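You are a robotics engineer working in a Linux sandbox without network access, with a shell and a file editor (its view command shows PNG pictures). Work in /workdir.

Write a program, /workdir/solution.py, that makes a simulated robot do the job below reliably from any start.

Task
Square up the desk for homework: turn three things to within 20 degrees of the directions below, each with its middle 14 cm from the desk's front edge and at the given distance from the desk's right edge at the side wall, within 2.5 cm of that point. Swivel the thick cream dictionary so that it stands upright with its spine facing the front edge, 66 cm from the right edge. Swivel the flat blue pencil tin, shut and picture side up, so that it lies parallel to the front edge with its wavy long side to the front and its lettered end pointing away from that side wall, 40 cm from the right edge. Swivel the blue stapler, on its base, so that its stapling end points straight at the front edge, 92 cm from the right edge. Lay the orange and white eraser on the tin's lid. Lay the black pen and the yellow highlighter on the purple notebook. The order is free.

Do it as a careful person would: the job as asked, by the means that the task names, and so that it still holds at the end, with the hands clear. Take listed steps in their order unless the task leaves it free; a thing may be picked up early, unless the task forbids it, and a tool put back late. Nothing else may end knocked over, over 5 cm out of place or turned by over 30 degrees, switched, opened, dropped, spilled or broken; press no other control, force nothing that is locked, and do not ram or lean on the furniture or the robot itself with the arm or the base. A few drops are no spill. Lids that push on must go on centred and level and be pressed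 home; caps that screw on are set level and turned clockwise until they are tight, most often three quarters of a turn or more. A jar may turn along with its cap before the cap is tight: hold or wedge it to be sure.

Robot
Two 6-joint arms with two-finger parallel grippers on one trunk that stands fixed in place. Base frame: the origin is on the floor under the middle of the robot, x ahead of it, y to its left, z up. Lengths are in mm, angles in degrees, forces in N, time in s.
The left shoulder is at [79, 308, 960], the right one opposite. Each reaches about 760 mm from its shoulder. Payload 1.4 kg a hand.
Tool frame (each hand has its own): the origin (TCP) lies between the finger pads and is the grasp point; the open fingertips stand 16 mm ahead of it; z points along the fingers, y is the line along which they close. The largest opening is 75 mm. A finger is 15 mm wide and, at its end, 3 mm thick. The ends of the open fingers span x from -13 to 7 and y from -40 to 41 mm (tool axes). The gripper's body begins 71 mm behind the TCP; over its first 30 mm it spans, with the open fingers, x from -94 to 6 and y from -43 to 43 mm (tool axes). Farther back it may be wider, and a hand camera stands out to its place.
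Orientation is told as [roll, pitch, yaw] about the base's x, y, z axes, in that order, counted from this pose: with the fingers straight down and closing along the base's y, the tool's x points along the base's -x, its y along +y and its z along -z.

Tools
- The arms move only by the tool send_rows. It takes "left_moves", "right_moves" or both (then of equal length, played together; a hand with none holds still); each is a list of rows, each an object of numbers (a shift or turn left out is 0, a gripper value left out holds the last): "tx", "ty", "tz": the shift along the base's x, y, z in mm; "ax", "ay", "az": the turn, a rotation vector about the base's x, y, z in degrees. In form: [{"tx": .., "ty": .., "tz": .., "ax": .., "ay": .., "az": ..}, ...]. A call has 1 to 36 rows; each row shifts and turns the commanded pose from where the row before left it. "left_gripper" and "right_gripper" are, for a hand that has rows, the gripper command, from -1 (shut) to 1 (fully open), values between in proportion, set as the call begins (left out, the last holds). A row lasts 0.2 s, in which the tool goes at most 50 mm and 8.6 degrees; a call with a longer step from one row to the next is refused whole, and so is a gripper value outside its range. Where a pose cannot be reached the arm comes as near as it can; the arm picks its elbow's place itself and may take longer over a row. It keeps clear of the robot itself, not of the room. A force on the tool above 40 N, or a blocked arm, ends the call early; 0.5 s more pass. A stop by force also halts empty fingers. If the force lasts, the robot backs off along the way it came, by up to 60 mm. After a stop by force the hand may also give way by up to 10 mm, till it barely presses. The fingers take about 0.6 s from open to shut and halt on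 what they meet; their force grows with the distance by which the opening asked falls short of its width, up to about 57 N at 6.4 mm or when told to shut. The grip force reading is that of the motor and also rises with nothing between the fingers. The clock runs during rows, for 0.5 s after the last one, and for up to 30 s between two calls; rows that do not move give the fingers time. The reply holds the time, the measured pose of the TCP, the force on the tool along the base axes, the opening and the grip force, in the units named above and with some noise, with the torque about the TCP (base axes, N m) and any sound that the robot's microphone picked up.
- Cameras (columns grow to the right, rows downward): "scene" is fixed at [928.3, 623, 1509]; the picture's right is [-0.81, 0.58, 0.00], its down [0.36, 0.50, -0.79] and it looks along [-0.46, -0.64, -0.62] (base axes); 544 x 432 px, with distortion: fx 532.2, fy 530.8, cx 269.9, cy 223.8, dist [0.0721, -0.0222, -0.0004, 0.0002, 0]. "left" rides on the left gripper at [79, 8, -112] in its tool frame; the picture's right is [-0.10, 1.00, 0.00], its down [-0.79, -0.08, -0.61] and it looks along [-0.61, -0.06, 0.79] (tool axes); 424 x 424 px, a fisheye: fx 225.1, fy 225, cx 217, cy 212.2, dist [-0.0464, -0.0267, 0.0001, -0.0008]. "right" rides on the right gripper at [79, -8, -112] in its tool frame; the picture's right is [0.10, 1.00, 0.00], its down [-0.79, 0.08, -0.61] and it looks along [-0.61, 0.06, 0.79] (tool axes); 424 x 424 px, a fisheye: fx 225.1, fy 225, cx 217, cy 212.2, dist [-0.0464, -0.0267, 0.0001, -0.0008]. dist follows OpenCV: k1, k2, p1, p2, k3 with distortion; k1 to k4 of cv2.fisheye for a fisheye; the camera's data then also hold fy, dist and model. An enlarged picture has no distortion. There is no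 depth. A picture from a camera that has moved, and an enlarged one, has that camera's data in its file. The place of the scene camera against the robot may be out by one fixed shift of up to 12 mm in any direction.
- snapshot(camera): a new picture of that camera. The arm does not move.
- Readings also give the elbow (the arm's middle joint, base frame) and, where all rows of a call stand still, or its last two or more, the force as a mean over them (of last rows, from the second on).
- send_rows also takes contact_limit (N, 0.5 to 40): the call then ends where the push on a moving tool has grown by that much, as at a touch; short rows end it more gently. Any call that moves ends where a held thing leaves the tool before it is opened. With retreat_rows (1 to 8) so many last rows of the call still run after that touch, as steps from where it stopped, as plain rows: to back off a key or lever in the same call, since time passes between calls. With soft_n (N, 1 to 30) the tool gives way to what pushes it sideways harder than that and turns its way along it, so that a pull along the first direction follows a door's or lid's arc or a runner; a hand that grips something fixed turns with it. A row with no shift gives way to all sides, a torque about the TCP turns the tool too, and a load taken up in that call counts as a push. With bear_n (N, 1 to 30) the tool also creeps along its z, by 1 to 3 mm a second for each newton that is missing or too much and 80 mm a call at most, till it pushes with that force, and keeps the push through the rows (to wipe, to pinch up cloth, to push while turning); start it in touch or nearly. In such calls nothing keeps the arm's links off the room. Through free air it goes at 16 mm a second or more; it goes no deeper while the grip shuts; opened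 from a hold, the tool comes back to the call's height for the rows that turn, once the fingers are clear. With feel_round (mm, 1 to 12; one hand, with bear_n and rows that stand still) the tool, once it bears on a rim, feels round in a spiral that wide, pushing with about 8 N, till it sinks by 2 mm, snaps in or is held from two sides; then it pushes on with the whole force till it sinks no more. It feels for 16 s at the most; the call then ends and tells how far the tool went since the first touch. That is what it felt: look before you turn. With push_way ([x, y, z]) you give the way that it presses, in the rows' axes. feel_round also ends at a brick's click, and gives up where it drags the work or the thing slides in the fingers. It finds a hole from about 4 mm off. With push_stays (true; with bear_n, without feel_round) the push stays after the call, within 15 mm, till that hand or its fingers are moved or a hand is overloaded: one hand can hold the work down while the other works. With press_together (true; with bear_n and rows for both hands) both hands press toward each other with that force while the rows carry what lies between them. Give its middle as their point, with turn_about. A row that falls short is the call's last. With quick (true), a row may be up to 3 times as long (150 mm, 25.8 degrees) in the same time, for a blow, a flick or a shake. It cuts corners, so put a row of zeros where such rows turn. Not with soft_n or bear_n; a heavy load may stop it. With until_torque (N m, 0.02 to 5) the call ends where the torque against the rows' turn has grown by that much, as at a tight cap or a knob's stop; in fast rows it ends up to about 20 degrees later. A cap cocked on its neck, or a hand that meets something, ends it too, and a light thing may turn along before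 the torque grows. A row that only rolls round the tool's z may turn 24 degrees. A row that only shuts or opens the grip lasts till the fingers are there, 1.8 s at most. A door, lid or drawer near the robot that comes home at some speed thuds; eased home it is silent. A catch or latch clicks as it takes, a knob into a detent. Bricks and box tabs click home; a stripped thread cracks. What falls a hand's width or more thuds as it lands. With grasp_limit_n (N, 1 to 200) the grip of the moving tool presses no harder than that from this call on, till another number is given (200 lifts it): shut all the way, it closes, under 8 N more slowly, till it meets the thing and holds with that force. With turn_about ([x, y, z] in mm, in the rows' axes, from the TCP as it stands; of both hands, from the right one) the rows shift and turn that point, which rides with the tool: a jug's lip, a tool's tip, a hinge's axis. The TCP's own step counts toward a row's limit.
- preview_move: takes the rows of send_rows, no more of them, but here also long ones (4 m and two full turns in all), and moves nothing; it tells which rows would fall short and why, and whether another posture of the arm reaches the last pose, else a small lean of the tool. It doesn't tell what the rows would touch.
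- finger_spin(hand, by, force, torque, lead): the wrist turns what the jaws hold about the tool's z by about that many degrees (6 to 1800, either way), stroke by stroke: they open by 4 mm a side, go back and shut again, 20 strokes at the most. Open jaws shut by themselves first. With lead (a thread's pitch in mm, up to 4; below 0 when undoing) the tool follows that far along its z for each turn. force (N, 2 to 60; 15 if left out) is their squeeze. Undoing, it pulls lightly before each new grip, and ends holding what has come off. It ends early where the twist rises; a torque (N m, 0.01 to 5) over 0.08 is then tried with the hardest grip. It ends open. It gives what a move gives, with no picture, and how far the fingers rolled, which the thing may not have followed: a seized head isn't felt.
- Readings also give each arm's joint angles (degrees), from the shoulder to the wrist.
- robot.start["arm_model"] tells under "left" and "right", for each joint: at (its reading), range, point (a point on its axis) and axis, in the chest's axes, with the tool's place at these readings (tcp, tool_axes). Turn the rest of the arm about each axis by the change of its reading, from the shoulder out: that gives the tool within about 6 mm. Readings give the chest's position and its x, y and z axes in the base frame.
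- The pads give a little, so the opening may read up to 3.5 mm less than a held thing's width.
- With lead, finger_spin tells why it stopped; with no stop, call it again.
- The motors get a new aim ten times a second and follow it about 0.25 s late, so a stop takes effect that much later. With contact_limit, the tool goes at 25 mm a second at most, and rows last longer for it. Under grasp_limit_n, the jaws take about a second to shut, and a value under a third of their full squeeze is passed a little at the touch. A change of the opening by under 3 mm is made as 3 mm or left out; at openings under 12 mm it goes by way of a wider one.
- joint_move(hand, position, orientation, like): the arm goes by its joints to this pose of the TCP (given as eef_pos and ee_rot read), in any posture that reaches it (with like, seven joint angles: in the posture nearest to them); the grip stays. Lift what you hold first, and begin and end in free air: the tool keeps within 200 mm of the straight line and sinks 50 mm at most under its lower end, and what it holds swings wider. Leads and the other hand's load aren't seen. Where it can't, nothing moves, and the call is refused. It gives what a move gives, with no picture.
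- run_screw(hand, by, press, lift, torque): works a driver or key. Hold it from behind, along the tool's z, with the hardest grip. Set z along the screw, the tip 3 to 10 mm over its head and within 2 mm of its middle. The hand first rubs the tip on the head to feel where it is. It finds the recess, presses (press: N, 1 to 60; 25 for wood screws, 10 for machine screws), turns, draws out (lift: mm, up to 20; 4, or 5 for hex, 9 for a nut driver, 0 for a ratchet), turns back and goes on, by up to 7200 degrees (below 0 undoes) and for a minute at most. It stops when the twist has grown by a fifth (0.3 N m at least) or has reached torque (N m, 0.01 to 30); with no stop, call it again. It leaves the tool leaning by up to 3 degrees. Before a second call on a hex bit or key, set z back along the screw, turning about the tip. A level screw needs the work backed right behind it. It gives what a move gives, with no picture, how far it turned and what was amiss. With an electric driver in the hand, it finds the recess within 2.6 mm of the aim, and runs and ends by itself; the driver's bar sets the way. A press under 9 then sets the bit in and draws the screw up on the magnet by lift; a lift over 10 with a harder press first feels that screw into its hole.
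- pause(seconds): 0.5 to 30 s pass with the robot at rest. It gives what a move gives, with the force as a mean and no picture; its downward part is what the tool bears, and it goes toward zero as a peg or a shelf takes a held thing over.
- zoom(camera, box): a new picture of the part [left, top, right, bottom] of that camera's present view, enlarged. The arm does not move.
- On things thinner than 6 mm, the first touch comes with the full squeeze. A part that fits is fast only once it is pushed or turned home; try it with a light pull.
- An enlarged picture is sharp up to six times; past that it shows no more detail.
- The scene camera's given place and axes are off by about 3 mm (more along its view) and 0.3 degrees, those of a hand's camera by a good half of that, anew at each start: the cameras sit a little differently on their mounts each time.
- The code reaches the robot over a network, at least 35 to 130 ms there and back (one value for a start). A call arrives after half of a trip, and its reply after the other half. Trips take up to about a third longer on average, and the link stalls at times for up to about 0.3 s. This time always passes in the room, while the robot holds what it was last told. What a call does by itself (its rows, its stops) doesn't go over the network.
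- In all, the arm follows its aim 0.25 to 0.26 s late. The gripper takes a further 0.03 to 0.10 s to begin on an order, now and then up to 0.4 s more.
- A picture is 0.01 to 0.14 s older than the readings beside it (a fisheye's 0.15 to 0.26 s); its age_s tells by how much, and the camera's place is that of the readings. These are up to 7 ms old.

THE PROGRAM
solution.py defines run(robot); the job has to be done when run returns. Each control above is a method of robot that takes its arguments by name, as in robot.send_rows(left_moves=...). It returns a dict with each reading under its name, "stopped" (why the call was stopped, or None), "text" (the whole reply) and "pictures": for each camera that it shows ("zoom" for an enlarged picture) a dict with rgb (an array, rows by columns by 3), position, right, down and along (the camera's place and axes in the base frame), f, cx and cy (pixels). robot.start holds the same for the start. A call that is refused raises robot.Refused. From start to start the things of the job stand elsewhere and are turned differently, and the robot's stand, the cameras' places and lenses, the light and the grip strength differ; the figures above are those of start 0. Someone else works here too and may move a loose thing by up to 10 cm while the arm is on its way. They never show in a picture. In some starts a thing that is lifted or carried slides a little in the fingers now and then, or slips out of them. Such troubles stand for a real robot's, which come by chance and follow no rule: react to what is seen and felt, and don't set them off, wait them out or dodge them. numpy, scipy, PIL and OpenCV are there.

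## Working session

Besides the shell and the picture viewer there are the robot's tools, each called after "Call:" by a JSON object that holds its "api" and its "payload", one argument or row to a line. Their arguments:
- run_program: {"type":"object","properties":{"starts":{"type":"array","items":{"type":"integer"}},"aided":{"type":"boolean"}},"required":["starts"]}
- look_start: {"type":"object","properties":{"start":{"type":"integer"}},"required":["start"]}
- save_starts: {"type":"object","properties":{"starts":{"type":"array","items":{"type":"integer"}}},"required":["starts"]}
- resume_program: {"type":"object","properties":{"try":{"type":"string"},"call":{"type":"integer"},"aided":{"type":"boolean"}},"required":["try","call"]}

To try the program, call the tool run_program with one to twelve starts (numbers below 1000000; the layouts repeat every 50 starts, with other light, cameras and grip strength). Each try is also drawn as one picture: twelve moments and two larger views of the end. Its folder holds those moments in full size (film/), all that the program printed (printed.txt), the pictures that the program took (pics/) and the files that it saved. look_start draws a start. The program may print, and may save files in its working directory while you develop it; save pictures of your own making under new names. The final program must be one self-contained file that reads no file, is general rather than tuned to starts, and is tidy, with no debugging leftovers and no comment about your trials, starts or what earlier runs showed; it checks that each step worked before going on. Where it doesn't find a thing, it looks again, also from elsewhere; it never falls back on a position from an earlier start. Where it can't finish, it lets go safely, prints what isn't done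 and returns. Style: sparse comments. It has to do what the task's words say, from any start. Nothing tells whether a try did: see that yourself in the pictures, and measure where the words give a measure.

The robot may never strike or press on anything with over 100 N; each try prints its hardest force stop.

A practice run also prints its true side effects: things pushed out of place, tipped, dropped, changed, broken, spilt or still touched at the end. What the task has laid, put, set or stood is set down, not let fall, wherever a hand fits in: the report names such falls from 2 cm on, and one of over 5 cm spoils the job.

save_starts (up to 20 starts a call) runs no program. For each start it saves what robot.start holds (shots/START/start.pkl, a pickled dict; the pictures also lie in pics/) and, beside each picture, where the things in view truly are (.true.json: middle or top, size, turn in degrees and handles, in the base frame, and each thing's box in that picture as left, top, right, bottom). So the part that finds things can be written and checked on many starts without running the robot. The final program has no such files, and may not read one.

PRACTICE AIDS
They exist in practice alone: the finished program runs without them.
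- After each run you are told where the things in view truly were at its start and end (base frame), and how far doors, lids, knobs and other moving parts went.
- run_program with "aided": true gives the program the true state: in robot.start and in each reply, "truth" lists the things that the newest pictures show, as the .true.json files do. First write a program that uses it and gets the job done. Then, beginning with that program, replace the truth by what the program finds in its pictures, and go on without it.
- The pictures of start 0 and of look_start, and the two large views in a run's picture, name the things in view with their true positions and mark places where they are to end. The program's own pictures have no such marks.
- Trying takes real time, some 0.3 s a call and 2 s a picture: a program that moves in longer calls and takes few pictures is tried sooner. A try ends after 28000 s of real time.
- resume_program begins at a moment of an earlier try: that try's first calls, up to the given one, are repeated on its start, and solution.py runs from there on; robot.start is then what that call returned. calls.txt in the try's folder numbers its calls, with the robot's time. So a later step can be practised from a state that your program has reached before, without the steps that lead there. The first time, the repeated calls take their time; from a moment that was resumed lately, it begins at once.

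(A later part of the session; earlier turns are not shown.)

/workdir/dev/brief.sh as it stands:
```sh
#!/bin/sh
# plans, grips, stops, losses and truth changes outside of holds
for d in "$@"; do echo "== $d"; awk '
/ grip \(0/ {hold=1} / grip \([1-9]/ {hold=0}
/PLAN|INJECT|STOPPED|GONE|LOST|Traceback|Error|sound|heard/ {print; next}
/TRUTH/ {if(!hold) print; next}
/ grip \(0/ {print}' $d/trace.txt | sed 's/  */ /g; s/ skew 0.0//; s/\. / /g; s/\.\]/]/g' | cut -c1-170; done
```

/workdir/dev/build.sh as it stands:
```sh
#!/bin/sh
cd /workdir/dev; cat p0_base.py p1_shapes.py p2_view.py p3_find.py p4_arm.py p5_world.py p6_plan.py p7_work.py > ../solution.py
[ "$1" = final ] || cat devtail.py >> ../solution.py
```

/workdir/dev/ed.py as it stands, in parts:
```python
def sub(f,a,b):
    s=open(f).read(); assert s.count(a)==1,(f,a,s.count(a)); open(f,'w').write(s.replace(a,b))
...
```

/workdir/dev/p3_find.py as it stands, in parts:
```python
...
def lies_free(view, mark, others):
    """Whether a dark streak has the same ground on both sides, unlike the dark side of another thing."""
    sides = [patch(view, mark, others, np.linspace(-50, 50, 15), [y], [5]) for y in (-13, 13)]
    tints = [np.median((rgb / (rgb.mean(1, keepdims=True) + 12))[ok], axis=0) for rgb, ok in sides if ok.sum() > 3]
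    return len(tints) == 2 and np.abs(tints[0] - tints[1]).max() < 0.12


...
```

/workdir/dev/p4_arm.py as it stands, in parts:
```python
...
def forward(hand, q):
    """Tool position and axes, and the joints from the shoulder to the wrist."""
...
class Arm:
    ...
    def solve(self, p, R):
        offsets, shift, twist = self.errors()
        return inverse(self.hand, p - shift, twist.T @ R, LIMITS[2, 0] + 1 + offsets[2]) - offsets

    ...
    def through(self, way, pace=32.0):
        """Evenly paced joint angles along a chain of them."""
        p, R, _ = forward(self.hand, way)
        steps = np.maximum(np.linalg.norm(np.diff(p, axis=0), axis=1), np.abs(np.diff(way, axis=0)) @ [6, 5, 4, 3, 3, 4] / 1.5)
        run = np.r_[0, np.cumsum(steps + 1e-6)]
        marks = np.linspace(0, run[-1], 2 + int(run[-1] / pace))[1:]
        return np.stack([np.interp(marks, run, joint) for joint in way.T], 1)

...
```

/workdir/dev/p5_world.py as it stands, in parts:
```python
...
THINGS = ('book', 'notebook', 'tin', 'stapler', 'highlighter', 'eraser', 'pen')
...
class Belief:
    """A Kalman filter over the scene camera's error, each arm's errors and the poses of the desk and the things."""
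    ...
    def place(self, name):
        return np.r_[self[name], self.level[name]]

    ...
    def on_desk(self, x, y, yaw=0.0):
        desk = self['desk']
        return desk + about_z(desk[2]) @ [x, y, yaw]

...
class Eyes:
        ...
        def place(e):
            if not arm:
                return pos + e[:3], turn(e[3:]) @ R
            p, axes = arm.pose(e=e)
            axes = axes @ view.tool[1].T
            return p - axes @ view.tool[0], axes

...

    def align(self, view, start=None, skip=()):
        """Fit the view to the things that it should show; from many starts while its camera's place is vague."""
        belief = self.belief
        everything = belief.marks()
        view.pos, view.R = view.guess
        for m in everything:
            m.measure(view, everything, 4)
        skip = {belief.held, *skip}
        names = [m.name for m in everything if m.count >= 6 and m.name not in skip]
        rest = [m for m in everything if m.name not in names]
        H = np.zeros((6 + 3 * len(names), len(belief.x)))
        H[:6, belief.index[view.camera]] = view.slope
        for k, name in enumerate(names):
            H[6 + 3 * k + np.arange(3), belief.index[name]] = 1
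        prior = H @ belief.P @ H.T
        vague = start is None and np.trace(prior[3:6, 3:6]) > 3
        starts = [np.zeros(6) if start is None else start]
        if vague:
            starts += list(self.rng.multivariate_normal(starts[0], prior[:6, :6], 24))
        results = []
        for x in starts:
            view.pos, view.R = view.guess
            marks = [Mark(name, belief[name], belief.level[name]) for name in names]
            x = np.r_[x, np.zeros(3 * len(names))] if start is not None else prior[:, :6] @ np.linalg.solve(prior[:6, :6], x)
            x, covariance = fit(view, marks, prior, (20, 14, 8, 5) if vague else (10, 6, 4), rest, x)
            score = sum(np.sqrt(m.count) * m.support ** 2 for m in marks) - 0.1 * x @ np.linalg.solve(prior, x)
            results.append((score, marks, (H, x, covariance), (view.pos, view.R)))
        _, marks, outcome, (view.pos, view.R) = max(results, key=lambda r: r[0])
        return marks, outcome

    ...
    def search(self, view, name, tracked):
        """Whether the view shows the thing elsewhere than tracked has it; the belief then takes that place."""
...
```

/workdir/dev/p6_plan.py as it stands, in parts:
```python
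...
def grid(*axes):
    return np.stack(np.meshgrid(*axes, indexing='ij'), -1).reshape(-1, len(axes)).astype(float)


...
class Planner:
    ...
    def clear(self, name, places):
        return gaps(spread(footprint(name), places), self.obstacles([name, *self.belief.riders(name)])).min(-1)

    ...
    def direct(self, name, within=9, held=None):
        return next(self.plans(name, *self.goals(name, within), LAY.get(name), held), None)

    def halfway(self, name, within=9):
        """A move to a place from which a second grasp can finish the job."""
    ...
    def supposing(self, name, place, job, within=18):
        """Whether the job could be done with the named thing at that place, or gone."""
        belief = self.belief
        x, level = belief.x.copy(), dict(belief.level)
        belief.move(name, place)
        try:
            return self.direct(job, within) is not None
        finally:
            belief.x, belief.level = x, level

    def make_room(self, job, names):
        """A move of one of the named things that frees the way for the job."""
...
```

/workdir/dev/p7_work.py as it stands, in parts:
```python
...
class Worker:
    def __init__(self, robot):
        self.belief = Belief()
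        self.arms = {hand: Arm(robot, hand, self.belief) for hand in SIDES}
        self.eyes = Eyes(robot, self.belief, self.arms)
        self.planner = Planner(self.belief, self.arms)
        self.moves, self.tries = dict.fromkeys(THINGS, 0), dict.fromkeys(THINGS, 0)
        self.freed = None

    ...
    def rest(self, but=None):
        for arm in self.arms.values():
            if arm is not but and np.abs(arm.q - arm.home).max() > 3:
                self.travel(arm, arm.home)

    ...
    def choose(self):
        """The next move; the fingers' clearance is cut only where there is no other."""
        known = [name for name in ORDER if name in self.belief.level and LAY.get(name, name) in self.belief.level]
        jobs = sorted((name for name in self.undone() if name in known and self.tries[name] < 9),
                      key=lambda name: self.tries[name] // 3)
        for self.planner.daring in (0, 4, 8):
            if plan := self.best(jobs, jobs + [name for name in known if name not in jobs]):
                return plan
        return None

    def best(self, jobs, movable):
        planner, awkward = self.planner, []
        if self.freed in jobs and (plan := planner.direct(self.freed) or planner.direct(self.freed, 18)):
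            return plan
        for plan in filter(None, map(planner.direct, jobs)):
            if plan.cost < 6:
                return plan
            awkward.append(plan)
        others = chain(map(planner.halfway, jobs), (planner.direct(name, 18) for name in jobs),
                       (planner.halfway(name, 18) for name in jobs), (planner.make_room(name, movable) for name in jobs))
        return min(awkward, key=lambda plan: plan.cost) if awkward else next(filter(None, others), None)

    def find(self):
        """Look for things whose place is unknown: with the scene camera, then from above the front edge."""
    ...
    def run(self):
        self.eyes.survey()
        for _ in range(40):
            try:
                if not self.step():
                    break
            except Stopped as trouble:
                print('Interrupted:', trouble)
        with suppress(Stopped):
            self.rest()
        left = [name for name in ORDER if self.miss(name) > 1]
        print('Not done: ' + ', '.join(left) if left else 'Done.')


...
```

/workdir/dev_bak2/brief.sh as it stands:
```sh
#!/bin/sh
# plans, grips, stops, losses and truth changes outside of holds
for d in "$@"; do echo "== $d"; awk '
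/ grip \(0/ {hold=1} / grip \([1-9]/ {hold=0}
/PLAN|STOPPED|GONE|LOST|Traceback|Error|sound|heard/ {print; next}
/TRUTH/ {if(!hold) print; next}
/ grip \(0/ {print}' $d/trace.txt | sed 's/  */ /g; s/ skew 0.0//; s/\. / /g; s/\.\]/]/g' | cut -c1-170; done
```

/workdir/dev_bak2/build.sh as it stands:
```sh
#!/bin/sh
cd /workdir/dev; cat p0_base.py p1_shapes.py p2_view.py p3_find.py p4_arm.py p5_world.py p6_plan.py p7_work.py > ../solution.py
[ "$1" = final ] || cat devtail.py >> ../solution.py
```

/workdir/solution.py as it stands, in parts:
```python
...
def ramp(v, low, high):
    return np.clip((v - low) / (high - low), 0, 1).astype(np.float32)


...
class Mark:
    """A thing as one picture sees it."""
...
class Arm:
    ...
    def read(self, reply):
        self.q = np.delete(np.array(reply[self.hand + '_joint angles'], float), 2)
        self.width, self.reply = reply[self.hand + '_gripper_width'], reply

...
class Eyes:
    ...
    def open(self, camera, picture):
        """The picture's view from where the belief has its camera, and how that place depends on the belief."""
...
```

```bash
cd /workdir; ls runs | tail -20; sh dev/brief.sh runs/016_start116 | head -120
```

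```text
012_start54
012_start55
012_start58
012_start59
012_start62
012_start66
012_start67
013_start100
013_start103
013_start108
013_start112
014_start0
015_start100
015_start103
015_start108
015_start112
016_start106
016_start112
016_start113
016_start116
== runs/016_start116
5 PLAN highlighter right lean 15 tip [0 0 0] cost 0.8 [ 405.5 -220.1 79.6 0 ] -> [ 556.5 -371 74.7 13 ]
14 TRUTH highlighter [ 405 -219 788 -100] -> [ 407 -219 788 -10]
14 grip (0, 25) 16.3 21.8
15 INJECT drop highlighter 19 30
20 STOPPED anchor right [507.2, -336.4, 838.4] [ 507.1 -336.7 839 ] [-0.7, 1.7, -0.8]
24 PLAN highlighter right lean 10 tip [0 0 0] cost 0.4 [ 508.5 -325.4 76.6 13 ] -> [ 555.8 -380.7 90.2 13 ]
35 TRUTH highlighter [ 509 -325 801 2] -> [ 516 -326 801 -14]
35 grip (0, 25) 16.3 20.6
43 PLAN pen right lean 30 tip [0 0 0] cost 2.4 [ 428.6 -387.6 95.5 0 ] -> [ 610.6 -394.8 104.8 13 ]
43 PLAN eraser right lean 25 tip [0 0 0] cost 0.9 [429.7 10.6 17.3 0 ] -> [ 530.4 -126.1 -39.4 25 ]
43 PLAN pen right lean 20 tip [0 0 0] cost 1.8 [ 428.6 -387.6 95.5 0 ] -> [ 594.6 -358.2 103.4 13 ]
43 INJECT moved notebook [ 581.3 -381.9 89.8 0 ] believed [ 565.6 -344.5 88.4 0 ]
45 PLAN pen right lean 20 tip [0 0 0] cost 1.8 [ 416.4 -380.6 95.5 0 ] -> [ 594.9 -358.3 103.4 13 ]
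53 TRUTH pen [ 427 -375 785 95] -> [ 431 -376 785 95]
53 grip (0, 25) 8.7 38.1
54 INJECT drop pen 10 27
59 STOPPED anchor right [509.6, -372.4, 848.6] [ 509.6 -372.4 849 ] [-1.0, 0.9, 0.3]
64 GONE {'pen'}
64 look scene des:0.95/89 boo:0.98/99 not:0.90/169 tin:0.99/77 hig:0.98/58 LOST ['pen'] 
66 look scene des:0.93/80 boo:0.98/101 not:0.92/168 tin:0.99/49 hig:0.98/58 LOST ['pen'] 
67 look scene des:0.98/109 boo:0.95/299 not:0.89/84 tin:0.99/88 hig:0.99/32 era:0.91/36 LOST ['pen'] 
68 look scene des:1.00/109 boo:0.92/205 tin:0.99/31 sta:0.91/88 era:0.95/27 LOST ['pen'] 
69 look scene des:0.99/108 boo:0.91/224 not:0.90/47 tin:0.99/48 sta:0.96/65 hig:0.99/17 era:0.97/21 LOST ['pen'] 
69 PLAN tin right lean 15 tip [70 2 5] cost 3.7 [ 527.6 -129.8 320.2 0 ] -> [ 509.6 -151 270 0 ]
69 PLAN tin right lean 5 tip [-60 2 5] cost 3.0 [ 489 -165.8 315.8 0 ] -> [ 509.6 -151 270 0 ]
69 INJECT moved tin [ 527.6 -129.8 320.2 0 ] believed [ 489 -165.8 315.8 0 ]
71 look right des:0.94/67 boo:0.95/51 tin*:0.97/87 sta:0.88/8 era:0.98/8 LOST ['pen'] [ 526.8 -125.8 320.1 0 ] dz 97.5
73 look scene des:0.92/80 boo:0.97/101 not:0.92/168 tin:0.98/48 hig:0.98/58 LOST ['pen'] 
74 look scene des:0.98/109 boo:0.95/299 not:0.89/84 tin:0.98/88 hig:0.99/32 era:0.91/36 LOST ['pen'] 
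75 look scene des:1.00/109 boo:0.92/205 tin:0.99/31 sta:0.91/88 era:0.95/27 LOST ['pen'] 
76 look scene des:0.99/108 boo:0.93/224 not:0.89/47 tin:0.99/48 sta:0.96/65 hig:0.99/17 era:0.97/21 LOST ['pen'] 
76 PLAN tin right lean 5 tip [-60 2 5] cost 3.6 [ 527.5 -129.4 320.1 0 ] -> [ 509.6 -150.6 270 0 ]
78 look right des:0.87/68 boo:0.89/78 tin*:0.98/102 era:0.98/7 LOST ['pen'] [ 527 -127.1 319.9 0 ] dz 99.5
80 look right des:0.88/47 boo:0.80/81 tin*:0.98/125 era:0.97/18 LOST ['pen'] [ 526.3 -127.1 319.7 0 ] dz 52.0
83 look right des:0.82/32 boo:0.82/68 tin:0.97/141 era:0.94/9 LOST ['pen'] dz 23.3
84 grip (0, 25) 63.1 21.3
84 INJECT drop tin 22 28
86 STOPPED anchor right [502.4, -81.5, 806.2] [502 -82.6 804.9] [7.3, 3.2, 0.0]
90 look right des:0.91/51 boo:0.95/28 tin*:0.98/105 era:0.95/21 LOST ['pen'] [ 509.2 -145 -81.6 0 ] dz 93.9
92 look scene des:0.90/80 boo:0.97/101 not:0.91/144 tin:0.93/88 hig:0.98/58 LOST ['pen'] 
93 look scene des:0.97/110 boo:0.95/299 not:0.86/65 tin:0.97/114 hig:0.99/32 era:0.91/36 LOST ['pen'] 
94 look scene des:1.00/109 boo:0.92/205 tin:0.99/28 sta:0.92/88 era:0.95/27 LOST ['pen'] 
95 look scene des:0.99/108 boo:0.92/224 not:0.87/36 tin:0.98/63 sta:0.96/65 hig:0.99/17 era:0.97/21 LOST ['pen'] 
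95 PLAN tin right lean 5 tip [-60 2 5] cost 1.8 [ 509.1 -148 -81.5 0 ] -> [ 510 -150 -90 0]
97 look right des:0.91/50 boo:0.90/7 tin*:0.99/106 era:0.95/21 LOST ['pen'] [ 508.9 -146.2 -81.6 0 ] dz 100.6
99 look right des:0.92/39 tin*:0.99/124 era:0.95/14 LOST ['pen'] [ 508.6 -146 -81.6 0 ] dz 52.9
104 look right des:0.87/37 tin:0.95/138 LOST ['pen'] dz 23.2
105 TRUTH tin [ 510 -151 791 -82] -> [ 512 -151 791 -83]
105 grip (0, 25) 63.1 21.2
110 look right des:0.93/43 boo:0.99/8 tin*:0.98/108 era:0.99/18 LOST ['pen'] [ 510 -150 -90.8 0 ] dz 96.4
112 look scene des:0.90/81 boo:0.97/101 not:0.92/151 tin:0.95/89 hig:0.98/58 LOST ['pen'] 
113 look scene des:0.97/109 boo:0.94/299 not:0.88/71 tin:0.98/111 hig:0.99/32 era:0.91/36 LOST ['pen'] 
114 look scene des:1.00/109 boo:0.93/205 tin:0.99/26 sta:0.92/88 era:0.96/27 LOST ['pen'] 
115 look scene des:0.99/108 boo:0.91/224 not:0.88/38 tin:0.98/62 sta:0.96/65 hig:0.99/17 era:0.97/21 LOST ['pen'] 
115 PLAN eraser right lean 15 tip [0 0 0] cost 1.0 [428.9 10.7 17.1 0 ] -> [ 510.2 -152.5 89.2 25 ]
117 look right des:1.00/101 boo:0.85/37 not:0.80/15 tin:0.94/83 era*:0.92/28 LOST ['pen'] [428.2 9.8 17.1 0 ] dz 87.2
119 look right des:1.00/92 boo:0.86/28 not:0.69/8 tin:0.96/67 era*:0.96/34 LOST ['pen'] [427.9 9.1 17 0 ] dz 39.2
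125 look right des:1.00/85 boo:0.90/20 not:0.56/6 tin:0.95/61 era:0.95/36 LOST ['pen'] dz 19.0
126 grip (0, 25) 21.3 22.2
127 INJECT drop eraser 15 31
132 STOPPED anchor right [468.7, -73.5, 856.2] [469.6 -72.9 856.9] [-2.3, -1.8, -0.3]
136 look right des:0.87/73 boo:0.98/19 tin:0.94/95 era*:0.04/16 LOST ['pen'] [470.6 -76.2 55.2 0 ] dz 115.8
137 GONE {'eraser'}
137 look scene des:0.98/94 boo:0.94/278 not:0.99/44 tin:0.98/91 hig:0.99/16 LOST ['eraser', 'pen'] 
139 look scene des:0.92/80 boo:0.96/101 not:0.92/150 tin:0.97/89 hig:0.98/58 LOST ['eraser', 'pen'] 
140 look scene des:0.99/109 boo:0.95/299 not:0.87/71 tin:0.98/111 hig:0.99/32 LOST ['eraser', 'pen'] 
141 look scene des:1.00/109 boo:0.91/205 tin:0.99/26 sta:0.91/88 LOST ['eraser', 'pen'] 
142 look scene des:0.99/108 boo:0.91/224 not:0.88/38 tin:0.99/61 sta:0.96/65 hig:0.99/17 LOST ['eraser', 'pen'] 
142 PLAN book right lean 55 tip [-24 0 175] cost 3.4 [609.7 102.7 45 0 ] -> [510.2 110.7 0 0 ]
142 PLAN book right lean 55 tip [-24 0 175] cost 3.3 [526.6 49.6 43 0 ] -> [510.2 110.7 0 0 ]
142 INJECT moved book [609.7 102.7 45 0 ] believed [526.6 49.6 43 0 ]
144 look right des:0.99/23 boo*:0.94/106 sta:0.91/37 LOST ['eraser', 'pen'] [610.1 102 44.9 0 ] dz 280.7
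146 look scene des:0.90/80 boo:0.97/101 not:0.92/150 tin:0.98/89 hig:0.98/58 LOST ['eraser', 'pen'] 
147 look scene des:0.98/109 boo:0.95/299 not:0.88/72 tin:0.98/111 hig:0.99/32 LOST ['eraser', 'pen'] 
148 look scene des:1.00/109 boo:0.91/205 tin:0.99/26 sta:0.92/88 LOST ['eraser', 'pen'] 
149 look scene des:0.99/108 boo:0.92/224 not:0.88/38 tin:0.98/61 sta:0.96/65 hig:0.99/17 LOST ['eraser', 'pen'] 
149 PLAN book right lean 55 tip [-24 0 175] cost 3.4 [609.2 102.3 45 0 ] -> [509.8 110.3 0 0 ]
151 look right des:1.00/11 boo*:0.75/103 sta:0.88/37 LOST ['eraser', 'pen'] [610.6 102.2 44.8 0 ] dz 285.4
153 look right des:1.00/8 boo*:0.76/117 sta:0.86/32 LOST ['eraser', 'pen'] [611.4 102.3 45.4 0 ] dz 237.8
156 look right des:1.00/10 boo:0.98/106 sta:0.86/31 LOST ['eraser', 'pen'] dz 171.5
157 grip (0, 200) 52.1 60.8
158 INJECT drop book 18 36
160 STOPPED anchor right [549.5, 83.1, 972.1] [549.9 84.8 976.3] [5.7, 5.7, 1.9]
165 look right boo*:0.78/107 sta:0.94/43 LOST ['eraser', 'pen'] [589.7 84.9 27.3 0 ] dz 279.2
167 look scene des:0.89/80 boo:0.94/119 not:0.92/147 tin:0.98/58 hig:0.98/58 LOST ['eraser', 'pen'] 
168 look scene des:0.98/109 boo:0.90/340 not:0.87/69 tin:0.98/67 hig:0.99/32 LOST ['eraser', 'pen'] 
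169 look scene des:1.00/109 boo:0.91/174 tin:0.99/14 sta:0.91/88 LOST ['eraser', 'pen'] 
170 look scene des:0.99/108 boo:0.89/225 not:0.89/38 tin:0.99/37 sta:0.96/65 hig:0.99/17 LOST ['eraser', 'pen'] 
170 PLAN book right lean 55 tip [-24 0 175] cost 3.4 [588.1 86.8 27.5 0 ] -> [509.5 110.1 0 0 ]
172 look right boo*:0.90/103 sta:0.92/43 LOST ['eraser', 'pen'] [589.6 86.9 27.6 0 ] dz 281.8
174 look right boo*:0.76/118 sta:0.93/44 LOST ['eraser', 'pen'] [590.6 85.9 27.8 0 ] dz 235.8
177 look right boo:0.97/121 sta:0.86/45 LOST ['eraser', 'pen'] dz 183.7
178 grip (0, 200) 52.1 60.1
187 look right boo*:0.85/105 not:0.80/6 tin:0.99/14 sta:0.97/38 LOST ['eraser', 'pen'] [509.6 104.4 -0.9 0 ] dz 281.4
189 look scene des:0.91/80 boo:0.82/143 not:0.92/152 tin:0.98/46 hig:0.98/58 LOST ['eraser', 'pen'] 
190 look scene des:0.98/109 boo:0.78/310 not:0.88/72 tin:0.99/37 hig:0.99/32 LOST ['eraser', 'pen'] 
191 look scene des:1.00/109 boo:0.85/170 sta:0.91/88 LOST ['eraser', 'pen'] 
192 look scene des:0.99/108 boo:0.81/221 not:0.88/39 tin:0.99/21 sta:0.96/65 hig:0.99/17 LOST ['eraser', 'pen'] 
192 PLAN stapler left lean 20 tip [-10 0 4] cost 0.8 [595.1 268.9 309.9 0 ] -> [509.9 370.4 360 0 ]
192 PLAN stapler left lean 15 tip [-10 0 4] cost 0.5 [562.8 223.5 311.2 0 ] -> [509.9 370.4 360 0 ]
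192 INJECT moved stapler [595.1 268.9 309.9 0 ] believed [562.8 223.5 311.2 0 ]
194 look left des:0.99/59 boo:0.60/153 sta*:0.94/60 LOST ['eraser', 'pen'] [592.6 272.6 310.5 0 ] dz 134.2
196 look scene des:0.91/80 boo:0.86/144 not:0.92/152 tin:0.98/46 hig:0.98/58 LOST ['eraser', 'pen'] 
197 look scene des:0.98/109 boo:0.83/310 not:0.87/72 tin:0.99/37 hig:0.99/32 LOST ['eraser', 'pen'] 
198 look scene des:1.00/109 boo:0.86/170 sta:0.90/88 LOST ['eraser', 'pen'] 
199 look scene des:0.99/108 boo:0.83/221 not:0.89/39 tin:0.99/21 sta:0.96/65 hig:0.99/17 LOST ['eraser', 'pen'] 
199 PLAN stapler left lean 25 tip [-10 0 4] cost 0.8 [595.2 269.2 310 0 ] -> [510.2 370.4 360 0 ]
201 look left des:0.99/35 boo:0.73/118 sta*:0.83/62 LOST ['eraser', 'pen'] [593.3 270.9 309.9 0 ] dz 131.4
203 look left des:1.00/18 boo:0.93/97 sta*:0.81/75 LOST ['eraser', 'pen'] [591 271.9 310.4 0 ] dz 85.8
208 look left des:0.99/10 boo:0.96/71 sta:0.74/62 LOST ['eraser', 'pen'] dz 21.6
209 grip (0, 25) 37.6 23.9
209 INJECT drop stapler 19 36
211 STOPPED anchor left [552.0, 306.7, 800.8] [552 308.5 800.7] [-0.5, -1.0, -1.4]
215 look left des:0.96/50 boo:0.81/122 sta*:0.94/57 LOST ['eraser', 'pen'] [562.6 299.5 -32.7 0 ] dz 127.5
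217 look scene des:0.92/80 boo:0.82/143 not:0.92/152 tin:0.99/46 hig:0.98/58 LOST ['eraser', 'pen'] 
218 look scene des:0.97/109 boo:0.78/310 not:0.87/72 tin:0.99/37 hig:0.99/32 LOST ['eraser', 'pen'] 
219 look scene des:1.00/109 boo:0.87/171 sta:0.88/98 LOST ['eraser', 'pen'] 
220 look scene des:0.99/109 boo:0.82/221 not:0.88/39 tin:0.98/21 sta:0.95/72 hig:0.99/17 LOST ['eraser', 'pen'] 
220 PLAN stapler left lean 15 tip [-10 0 4] cost 0.6 [566.3 298.4 -32.5 0 ] -> [509.4 370.8 0.1 0 ]
```

```bash
cd /workdir; sh dev/build.sh final; awk 'length>120 {print FILENAME": "FNR": "length": "$0}' dev/p*.py; python -m pyflakes solution.py 2>&1 | head; python - <<'E'
import ast,re
src=open('/workdir/solution.py').read()
t=ast.parse(src)
names=[]
for n in ast.walk(t):
    if isinstance(n,(ast.FunctionDef,ast.ClassDef)): names.append(n.name)
for n in t.body:
    if isinstance(n,ast.Assign):
        for x in ast.walk(n.targets[0]):
            if isinstance(x,ast.Name): names.append(x.id)
for n in sorted(set(names)):
    c=len(re.findall(r'\b'+n+r'\b',src))
    if c<2: print('unused',n)
attrs=set(re.findall(r'self\.(\w+)',src))
for a in sorted(attrs):
    c=len(re.findall(r'\.'+a+r'\b',src))
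    if c<2 and a not in names: print('attr',a,c)
E
cat dev/ed.py; cat dev/score.py
```

```text
dev/p3_find.py: 134: 124:         if mark.support > 0.68 and mark.count >= 14 and mark.seen > 0.4 and (name != 'pen' or lies_free(view, mark, marks)):
dev/p4_arm.py: 149: 127:         steps = np.maximum(np.linalg.norm(np.diff(p, axis=0), axis=1), np.abs(np.diff(way, axis=0)) @ [6, 5, 4, 3, 3, 4] / 1.5)
dev/p5_world.py: 138: 125:             x = np.r_[x, np.zeros(3 * len(names))] if start is not None else prior[:, :6] @ np.linalg.solve(prior[:6, :6], x)
dev/p5_world.py: 158: 121:         found = {name for name in THINGS if name != belief.held and (name in {*fresh, *gone} or name not in belief.level)
dev/p6_plan.py: 153: 130:         along, side, yaw = grid((0, -20, 20, -40, 40), np.unique([-lane, lane, -1.7 * lane, 1.7 * lane]), np.arange(0, 360, 15)).T
dev/p6_plan.py: 156: 128:         cost = 3 * ramp(-margin, -22, 0) + (along / 30) ** 2 + (np.abs(side) - lane) / 15 + np.sin(np.radians(2 * yaw)) ** 2 / 2
dev/p6_plan.py: 187: 121:                 routes = routes[(on_desk.min(1) > min(30, on_desk[0, 0] - 1)) & (self.clear(name, routes) > need).all(1)]
dev/p7_work.py: 193: 121:                        (planner.halfway(name, 18) for name in jobs), (planner.make_room(name, movable) for name in jobs))
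python3.13: No module named pyflakes
unused __getitem__
def sub(f,a,b):
    s=open(f).read(); assert s.count(a)==1,(f,a,s.count(a)); open(f,'w').write(s.replace(a,b))
def between(f,a,b,new):
    s=open(f).read(); i=s.index(a); j=s.index(b,i) if b else len(s); open(f,'w').write(s[:i]+new+s[j:])
# end errors of aided runs against the true goals
import pickle,sys,numpy as np
from data import NAMES
for d in sys.argv[1:]:
    log,_=pickle.load(open(d+'/log.pkl','rb')); T={}
    for n,kw,r in log:
        for t in r.get('truth') or []: T[t['name']]=t
    if not T: continue
    f,w=np.array(T['desk front strip']['top'][:2])-[135,690]; out=[]
    for n,y,a in (('book',660,-90),('blue pencil tin',400,-90),('stapler',920,0)):
        t=T[n]; out.append('%s %+d %+d %+d°'%(NAMES[n][:4],t['centre'][0]-f-140,t['centre'][1]-w-y,(t['yaw']-a+180)%360-180))
    for n,b in (('pen','notebook'),('highlighter','notebook'),('eraser','blue pencil tin')):
        v=np.array(T[n]['centre'][:2])-T[b]['centre'][:2]; a=np.radians(T[b]['yaw']); 
        out.append('%s %+d %+d z%d'%(n[:3],v@[np.cos(a),np.sin(a)],v@[-np.sin(a),np.cos(a)],T[n]['centre'][2]-780))
    print(d.split('/')[-1],' | '.join(out),'| calls',len(log))
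```

```bash
cd /workdir; rm -rf dev_bak3; mkdir dev_bak3; cp dev/p*.py dev_bak3/; cd dev; python - <<'E'
from ed import sub
sub('p3_find.py',"""        if mark.support > 0.68 and mark.count >= 14 and mark.seen > 0.4 and (name != 'pen' or lies_free(view, mark, marks)):
""","""        plain = mark.support > 0.68 and mark.count >= 14 and mark.seen > 0.4
        if plain and (name != 'pen' or lies_free(view, mark, marks)):
""")
sub('p4_arm.py',"""        steps = np.maximum(np.linalg.norm(np.diff(p, axis=0), axis=1), np.abs(np.diff(way, axis=0)) @ [6, 5, 4, 3, 3, 4] / 1.5)
""","""        swing = np.abs(np.diff(way, axis=0)) @ [6, 5, 4, 3, 3, 4] / 1.5
        steps = np.maximum(np.linalg.norm(np.diff(p, axis=0), axis=1), swing)
""")
sub('p4_arm.py',"""        p, R, _ = forward(self.hand, way)
        swing""","""        p = forward(self.hand, way)[0]
        swing""")
sub('p5_world.py','''    def align(self, view, start=None, skip=()):
        """Fit the view to the things that it should show; from many starts while its camera's place is vague."""''','''    def align(self, view, known=None, skip=()):
        """Fit the view to the things that it should show; from many guesses while its camera's place is vague."""''')
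sub('p5_world.py',"""        vague = start is None and np.trace(prior[3:6, 3:6]) > 3
        starts = [np.zeros(6) if start is None else start]
        if vague:
            starts += list(self.rng.multivariate_normal(starts[0], prior[:6, :6], 24))
        results = []
        for x in starts:
            view.pos, view.R = view.guess
            marks = [Mark(name, belief[name], belief.level[name]) for name in names]
            x = np.r_[x, np.zeros(3 * len(names))] if start is not None else prior[:, :6] @ np.linalg.solve(prior[:6, :6], x)
""","""        vague = known is None and np.trace(prior[3:6, 3:6]) > 3
        seeds = [np.r_[np.zeros(6) if known is None else known, np.zeros(3 * len(names))]]
        if vague:
            errors = self.rng.multivariate_normal(np.zeros(6), prior[:6, :6], 24)
            seeds += [prior[:, :6] @ np.linalg.solve(prior[:6, :6], e) for e in errors]
        results = []
        for x in seeds:
            view.pos, view.R = view.guess
            marks = [Mark(name, belief[name], belief.level[name]) for name in names]
""")
sub('p5_world.py',"""        found = {name for name in THINGS if name != belief.held and (name in {*fresh, *gone} or name not in belief.level)
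                 and self.search(view, name, tracked.get(name))}
""","""        wanted = {*fresh, *gone}
        found = {name for name in THINGS if name != belief.held and (name in wanted or name not in belief.level)
                 and self.search(view, name, tracked.get(name))}
""")
sub('p6_plan.py',"""        along, side, yaw = grid((0, -20, 20, -40, 40), np.unique([-lane, lane, -1.7 * lane, 1.7 * lane]), np.arange(0, 360, 15)).T
""","""        lanes = np.unique([-lane, lane, -1.7 * lane, 1.7 * lane])
        along, side, yaw = grid((0, -20, 20, -40, 40), lanes, np.arange(0, 360, 15)).T
""")
sub('p6_plan.py',"""        cost = 3 * ramp(-margin, -22, 0) + (along / 30) ** 2 + (np.abs(side) - lane) / 15 + np.sin(np.radians(2 * yaw)) ** 2 / 2
""","""        askew = np.sin(np.radians(2 * yaw)) ** 2
        cost = 3 * ramp(-margin, -22, 0) + (along / 30) ** 2 + (np.abs(side) - lane) / 15 + askew / 2
""")
sub('p6_plan.py',"""                routes = routes[(on_desk.min(1) > min(30, on_desk[0, 0] - 1)) & (self.clear(name, routes) > need).all(1)]
""","""                stays_on = on_desk.min(1) > min(30, on_desk[0, 0] - 1)
                routes = routes[stays_on & (self.clear(name, routes) > need).all(1)]
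""")
sub('p6_plan.py','''        """Whether the job could be done with the named thing at that place, or gone."""''','''        """Whether the job could be done with the named thing at that place."""''')
sub('p7_work.py',"""        for self.planner.daring in (0, 4, 8):
            if plan""","""        for daring in (0, 4, 8):
            self.planner.daring = daring
            if plan""")
sub('p7_work.py',"""        others = chain(map(planner.halfway, jobs), (planner.direct(name, 18) for name in jobs),
                       (planner.halfway(name, 18) for name in jobs), (planner.make_room(name, movable) for name in jobs))
""","""        others = chain(map(planner.halfway, jobs),
                       (planner.direct(name, 18) for name in jobs),
                       (planner.halfway(name, 18) for name in jobs),
                       (planner.make_room(name, movable) for name in jobs))
""")
sub('p7_work.py',"""        self.belief = Belief()
        self.arms =""","""        self.belief, self.troubles = Belief(), (Stopped, robot.Refused)
        self.arms =""")
sub('p7_work.py',"""            except Stopped as trouble:
                print('Interrupted:', trouble)
        with suppress(Stopped):
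            self.rest()""","""            except self.troubles as trouble:
                print('Interrupted:', trouble)
        with suppress(*self.troubles):
            self.rest()""")
E
cd ..; sh dev/build.sh; awk 'length>120' solution.py | head -3 | cut -c1-100; python -c "import solution"
```

```text
_N={'book':'book','blue pencil tin':'tin','stapler':'stapler','eraser':'eraser','pen':'pen','highlig
    T('PLAN',p.name,p.arm.hand,'lean',round(np.degrees(np.arccos(-p.grasp[1][2,2]))),'tip',p.grasp[0
    T('  look',view.camera,' '.join(f'{m.name[:3]}{"*"*(m.name in fresh)}:{m.support:.2f}/{m.count}'
```

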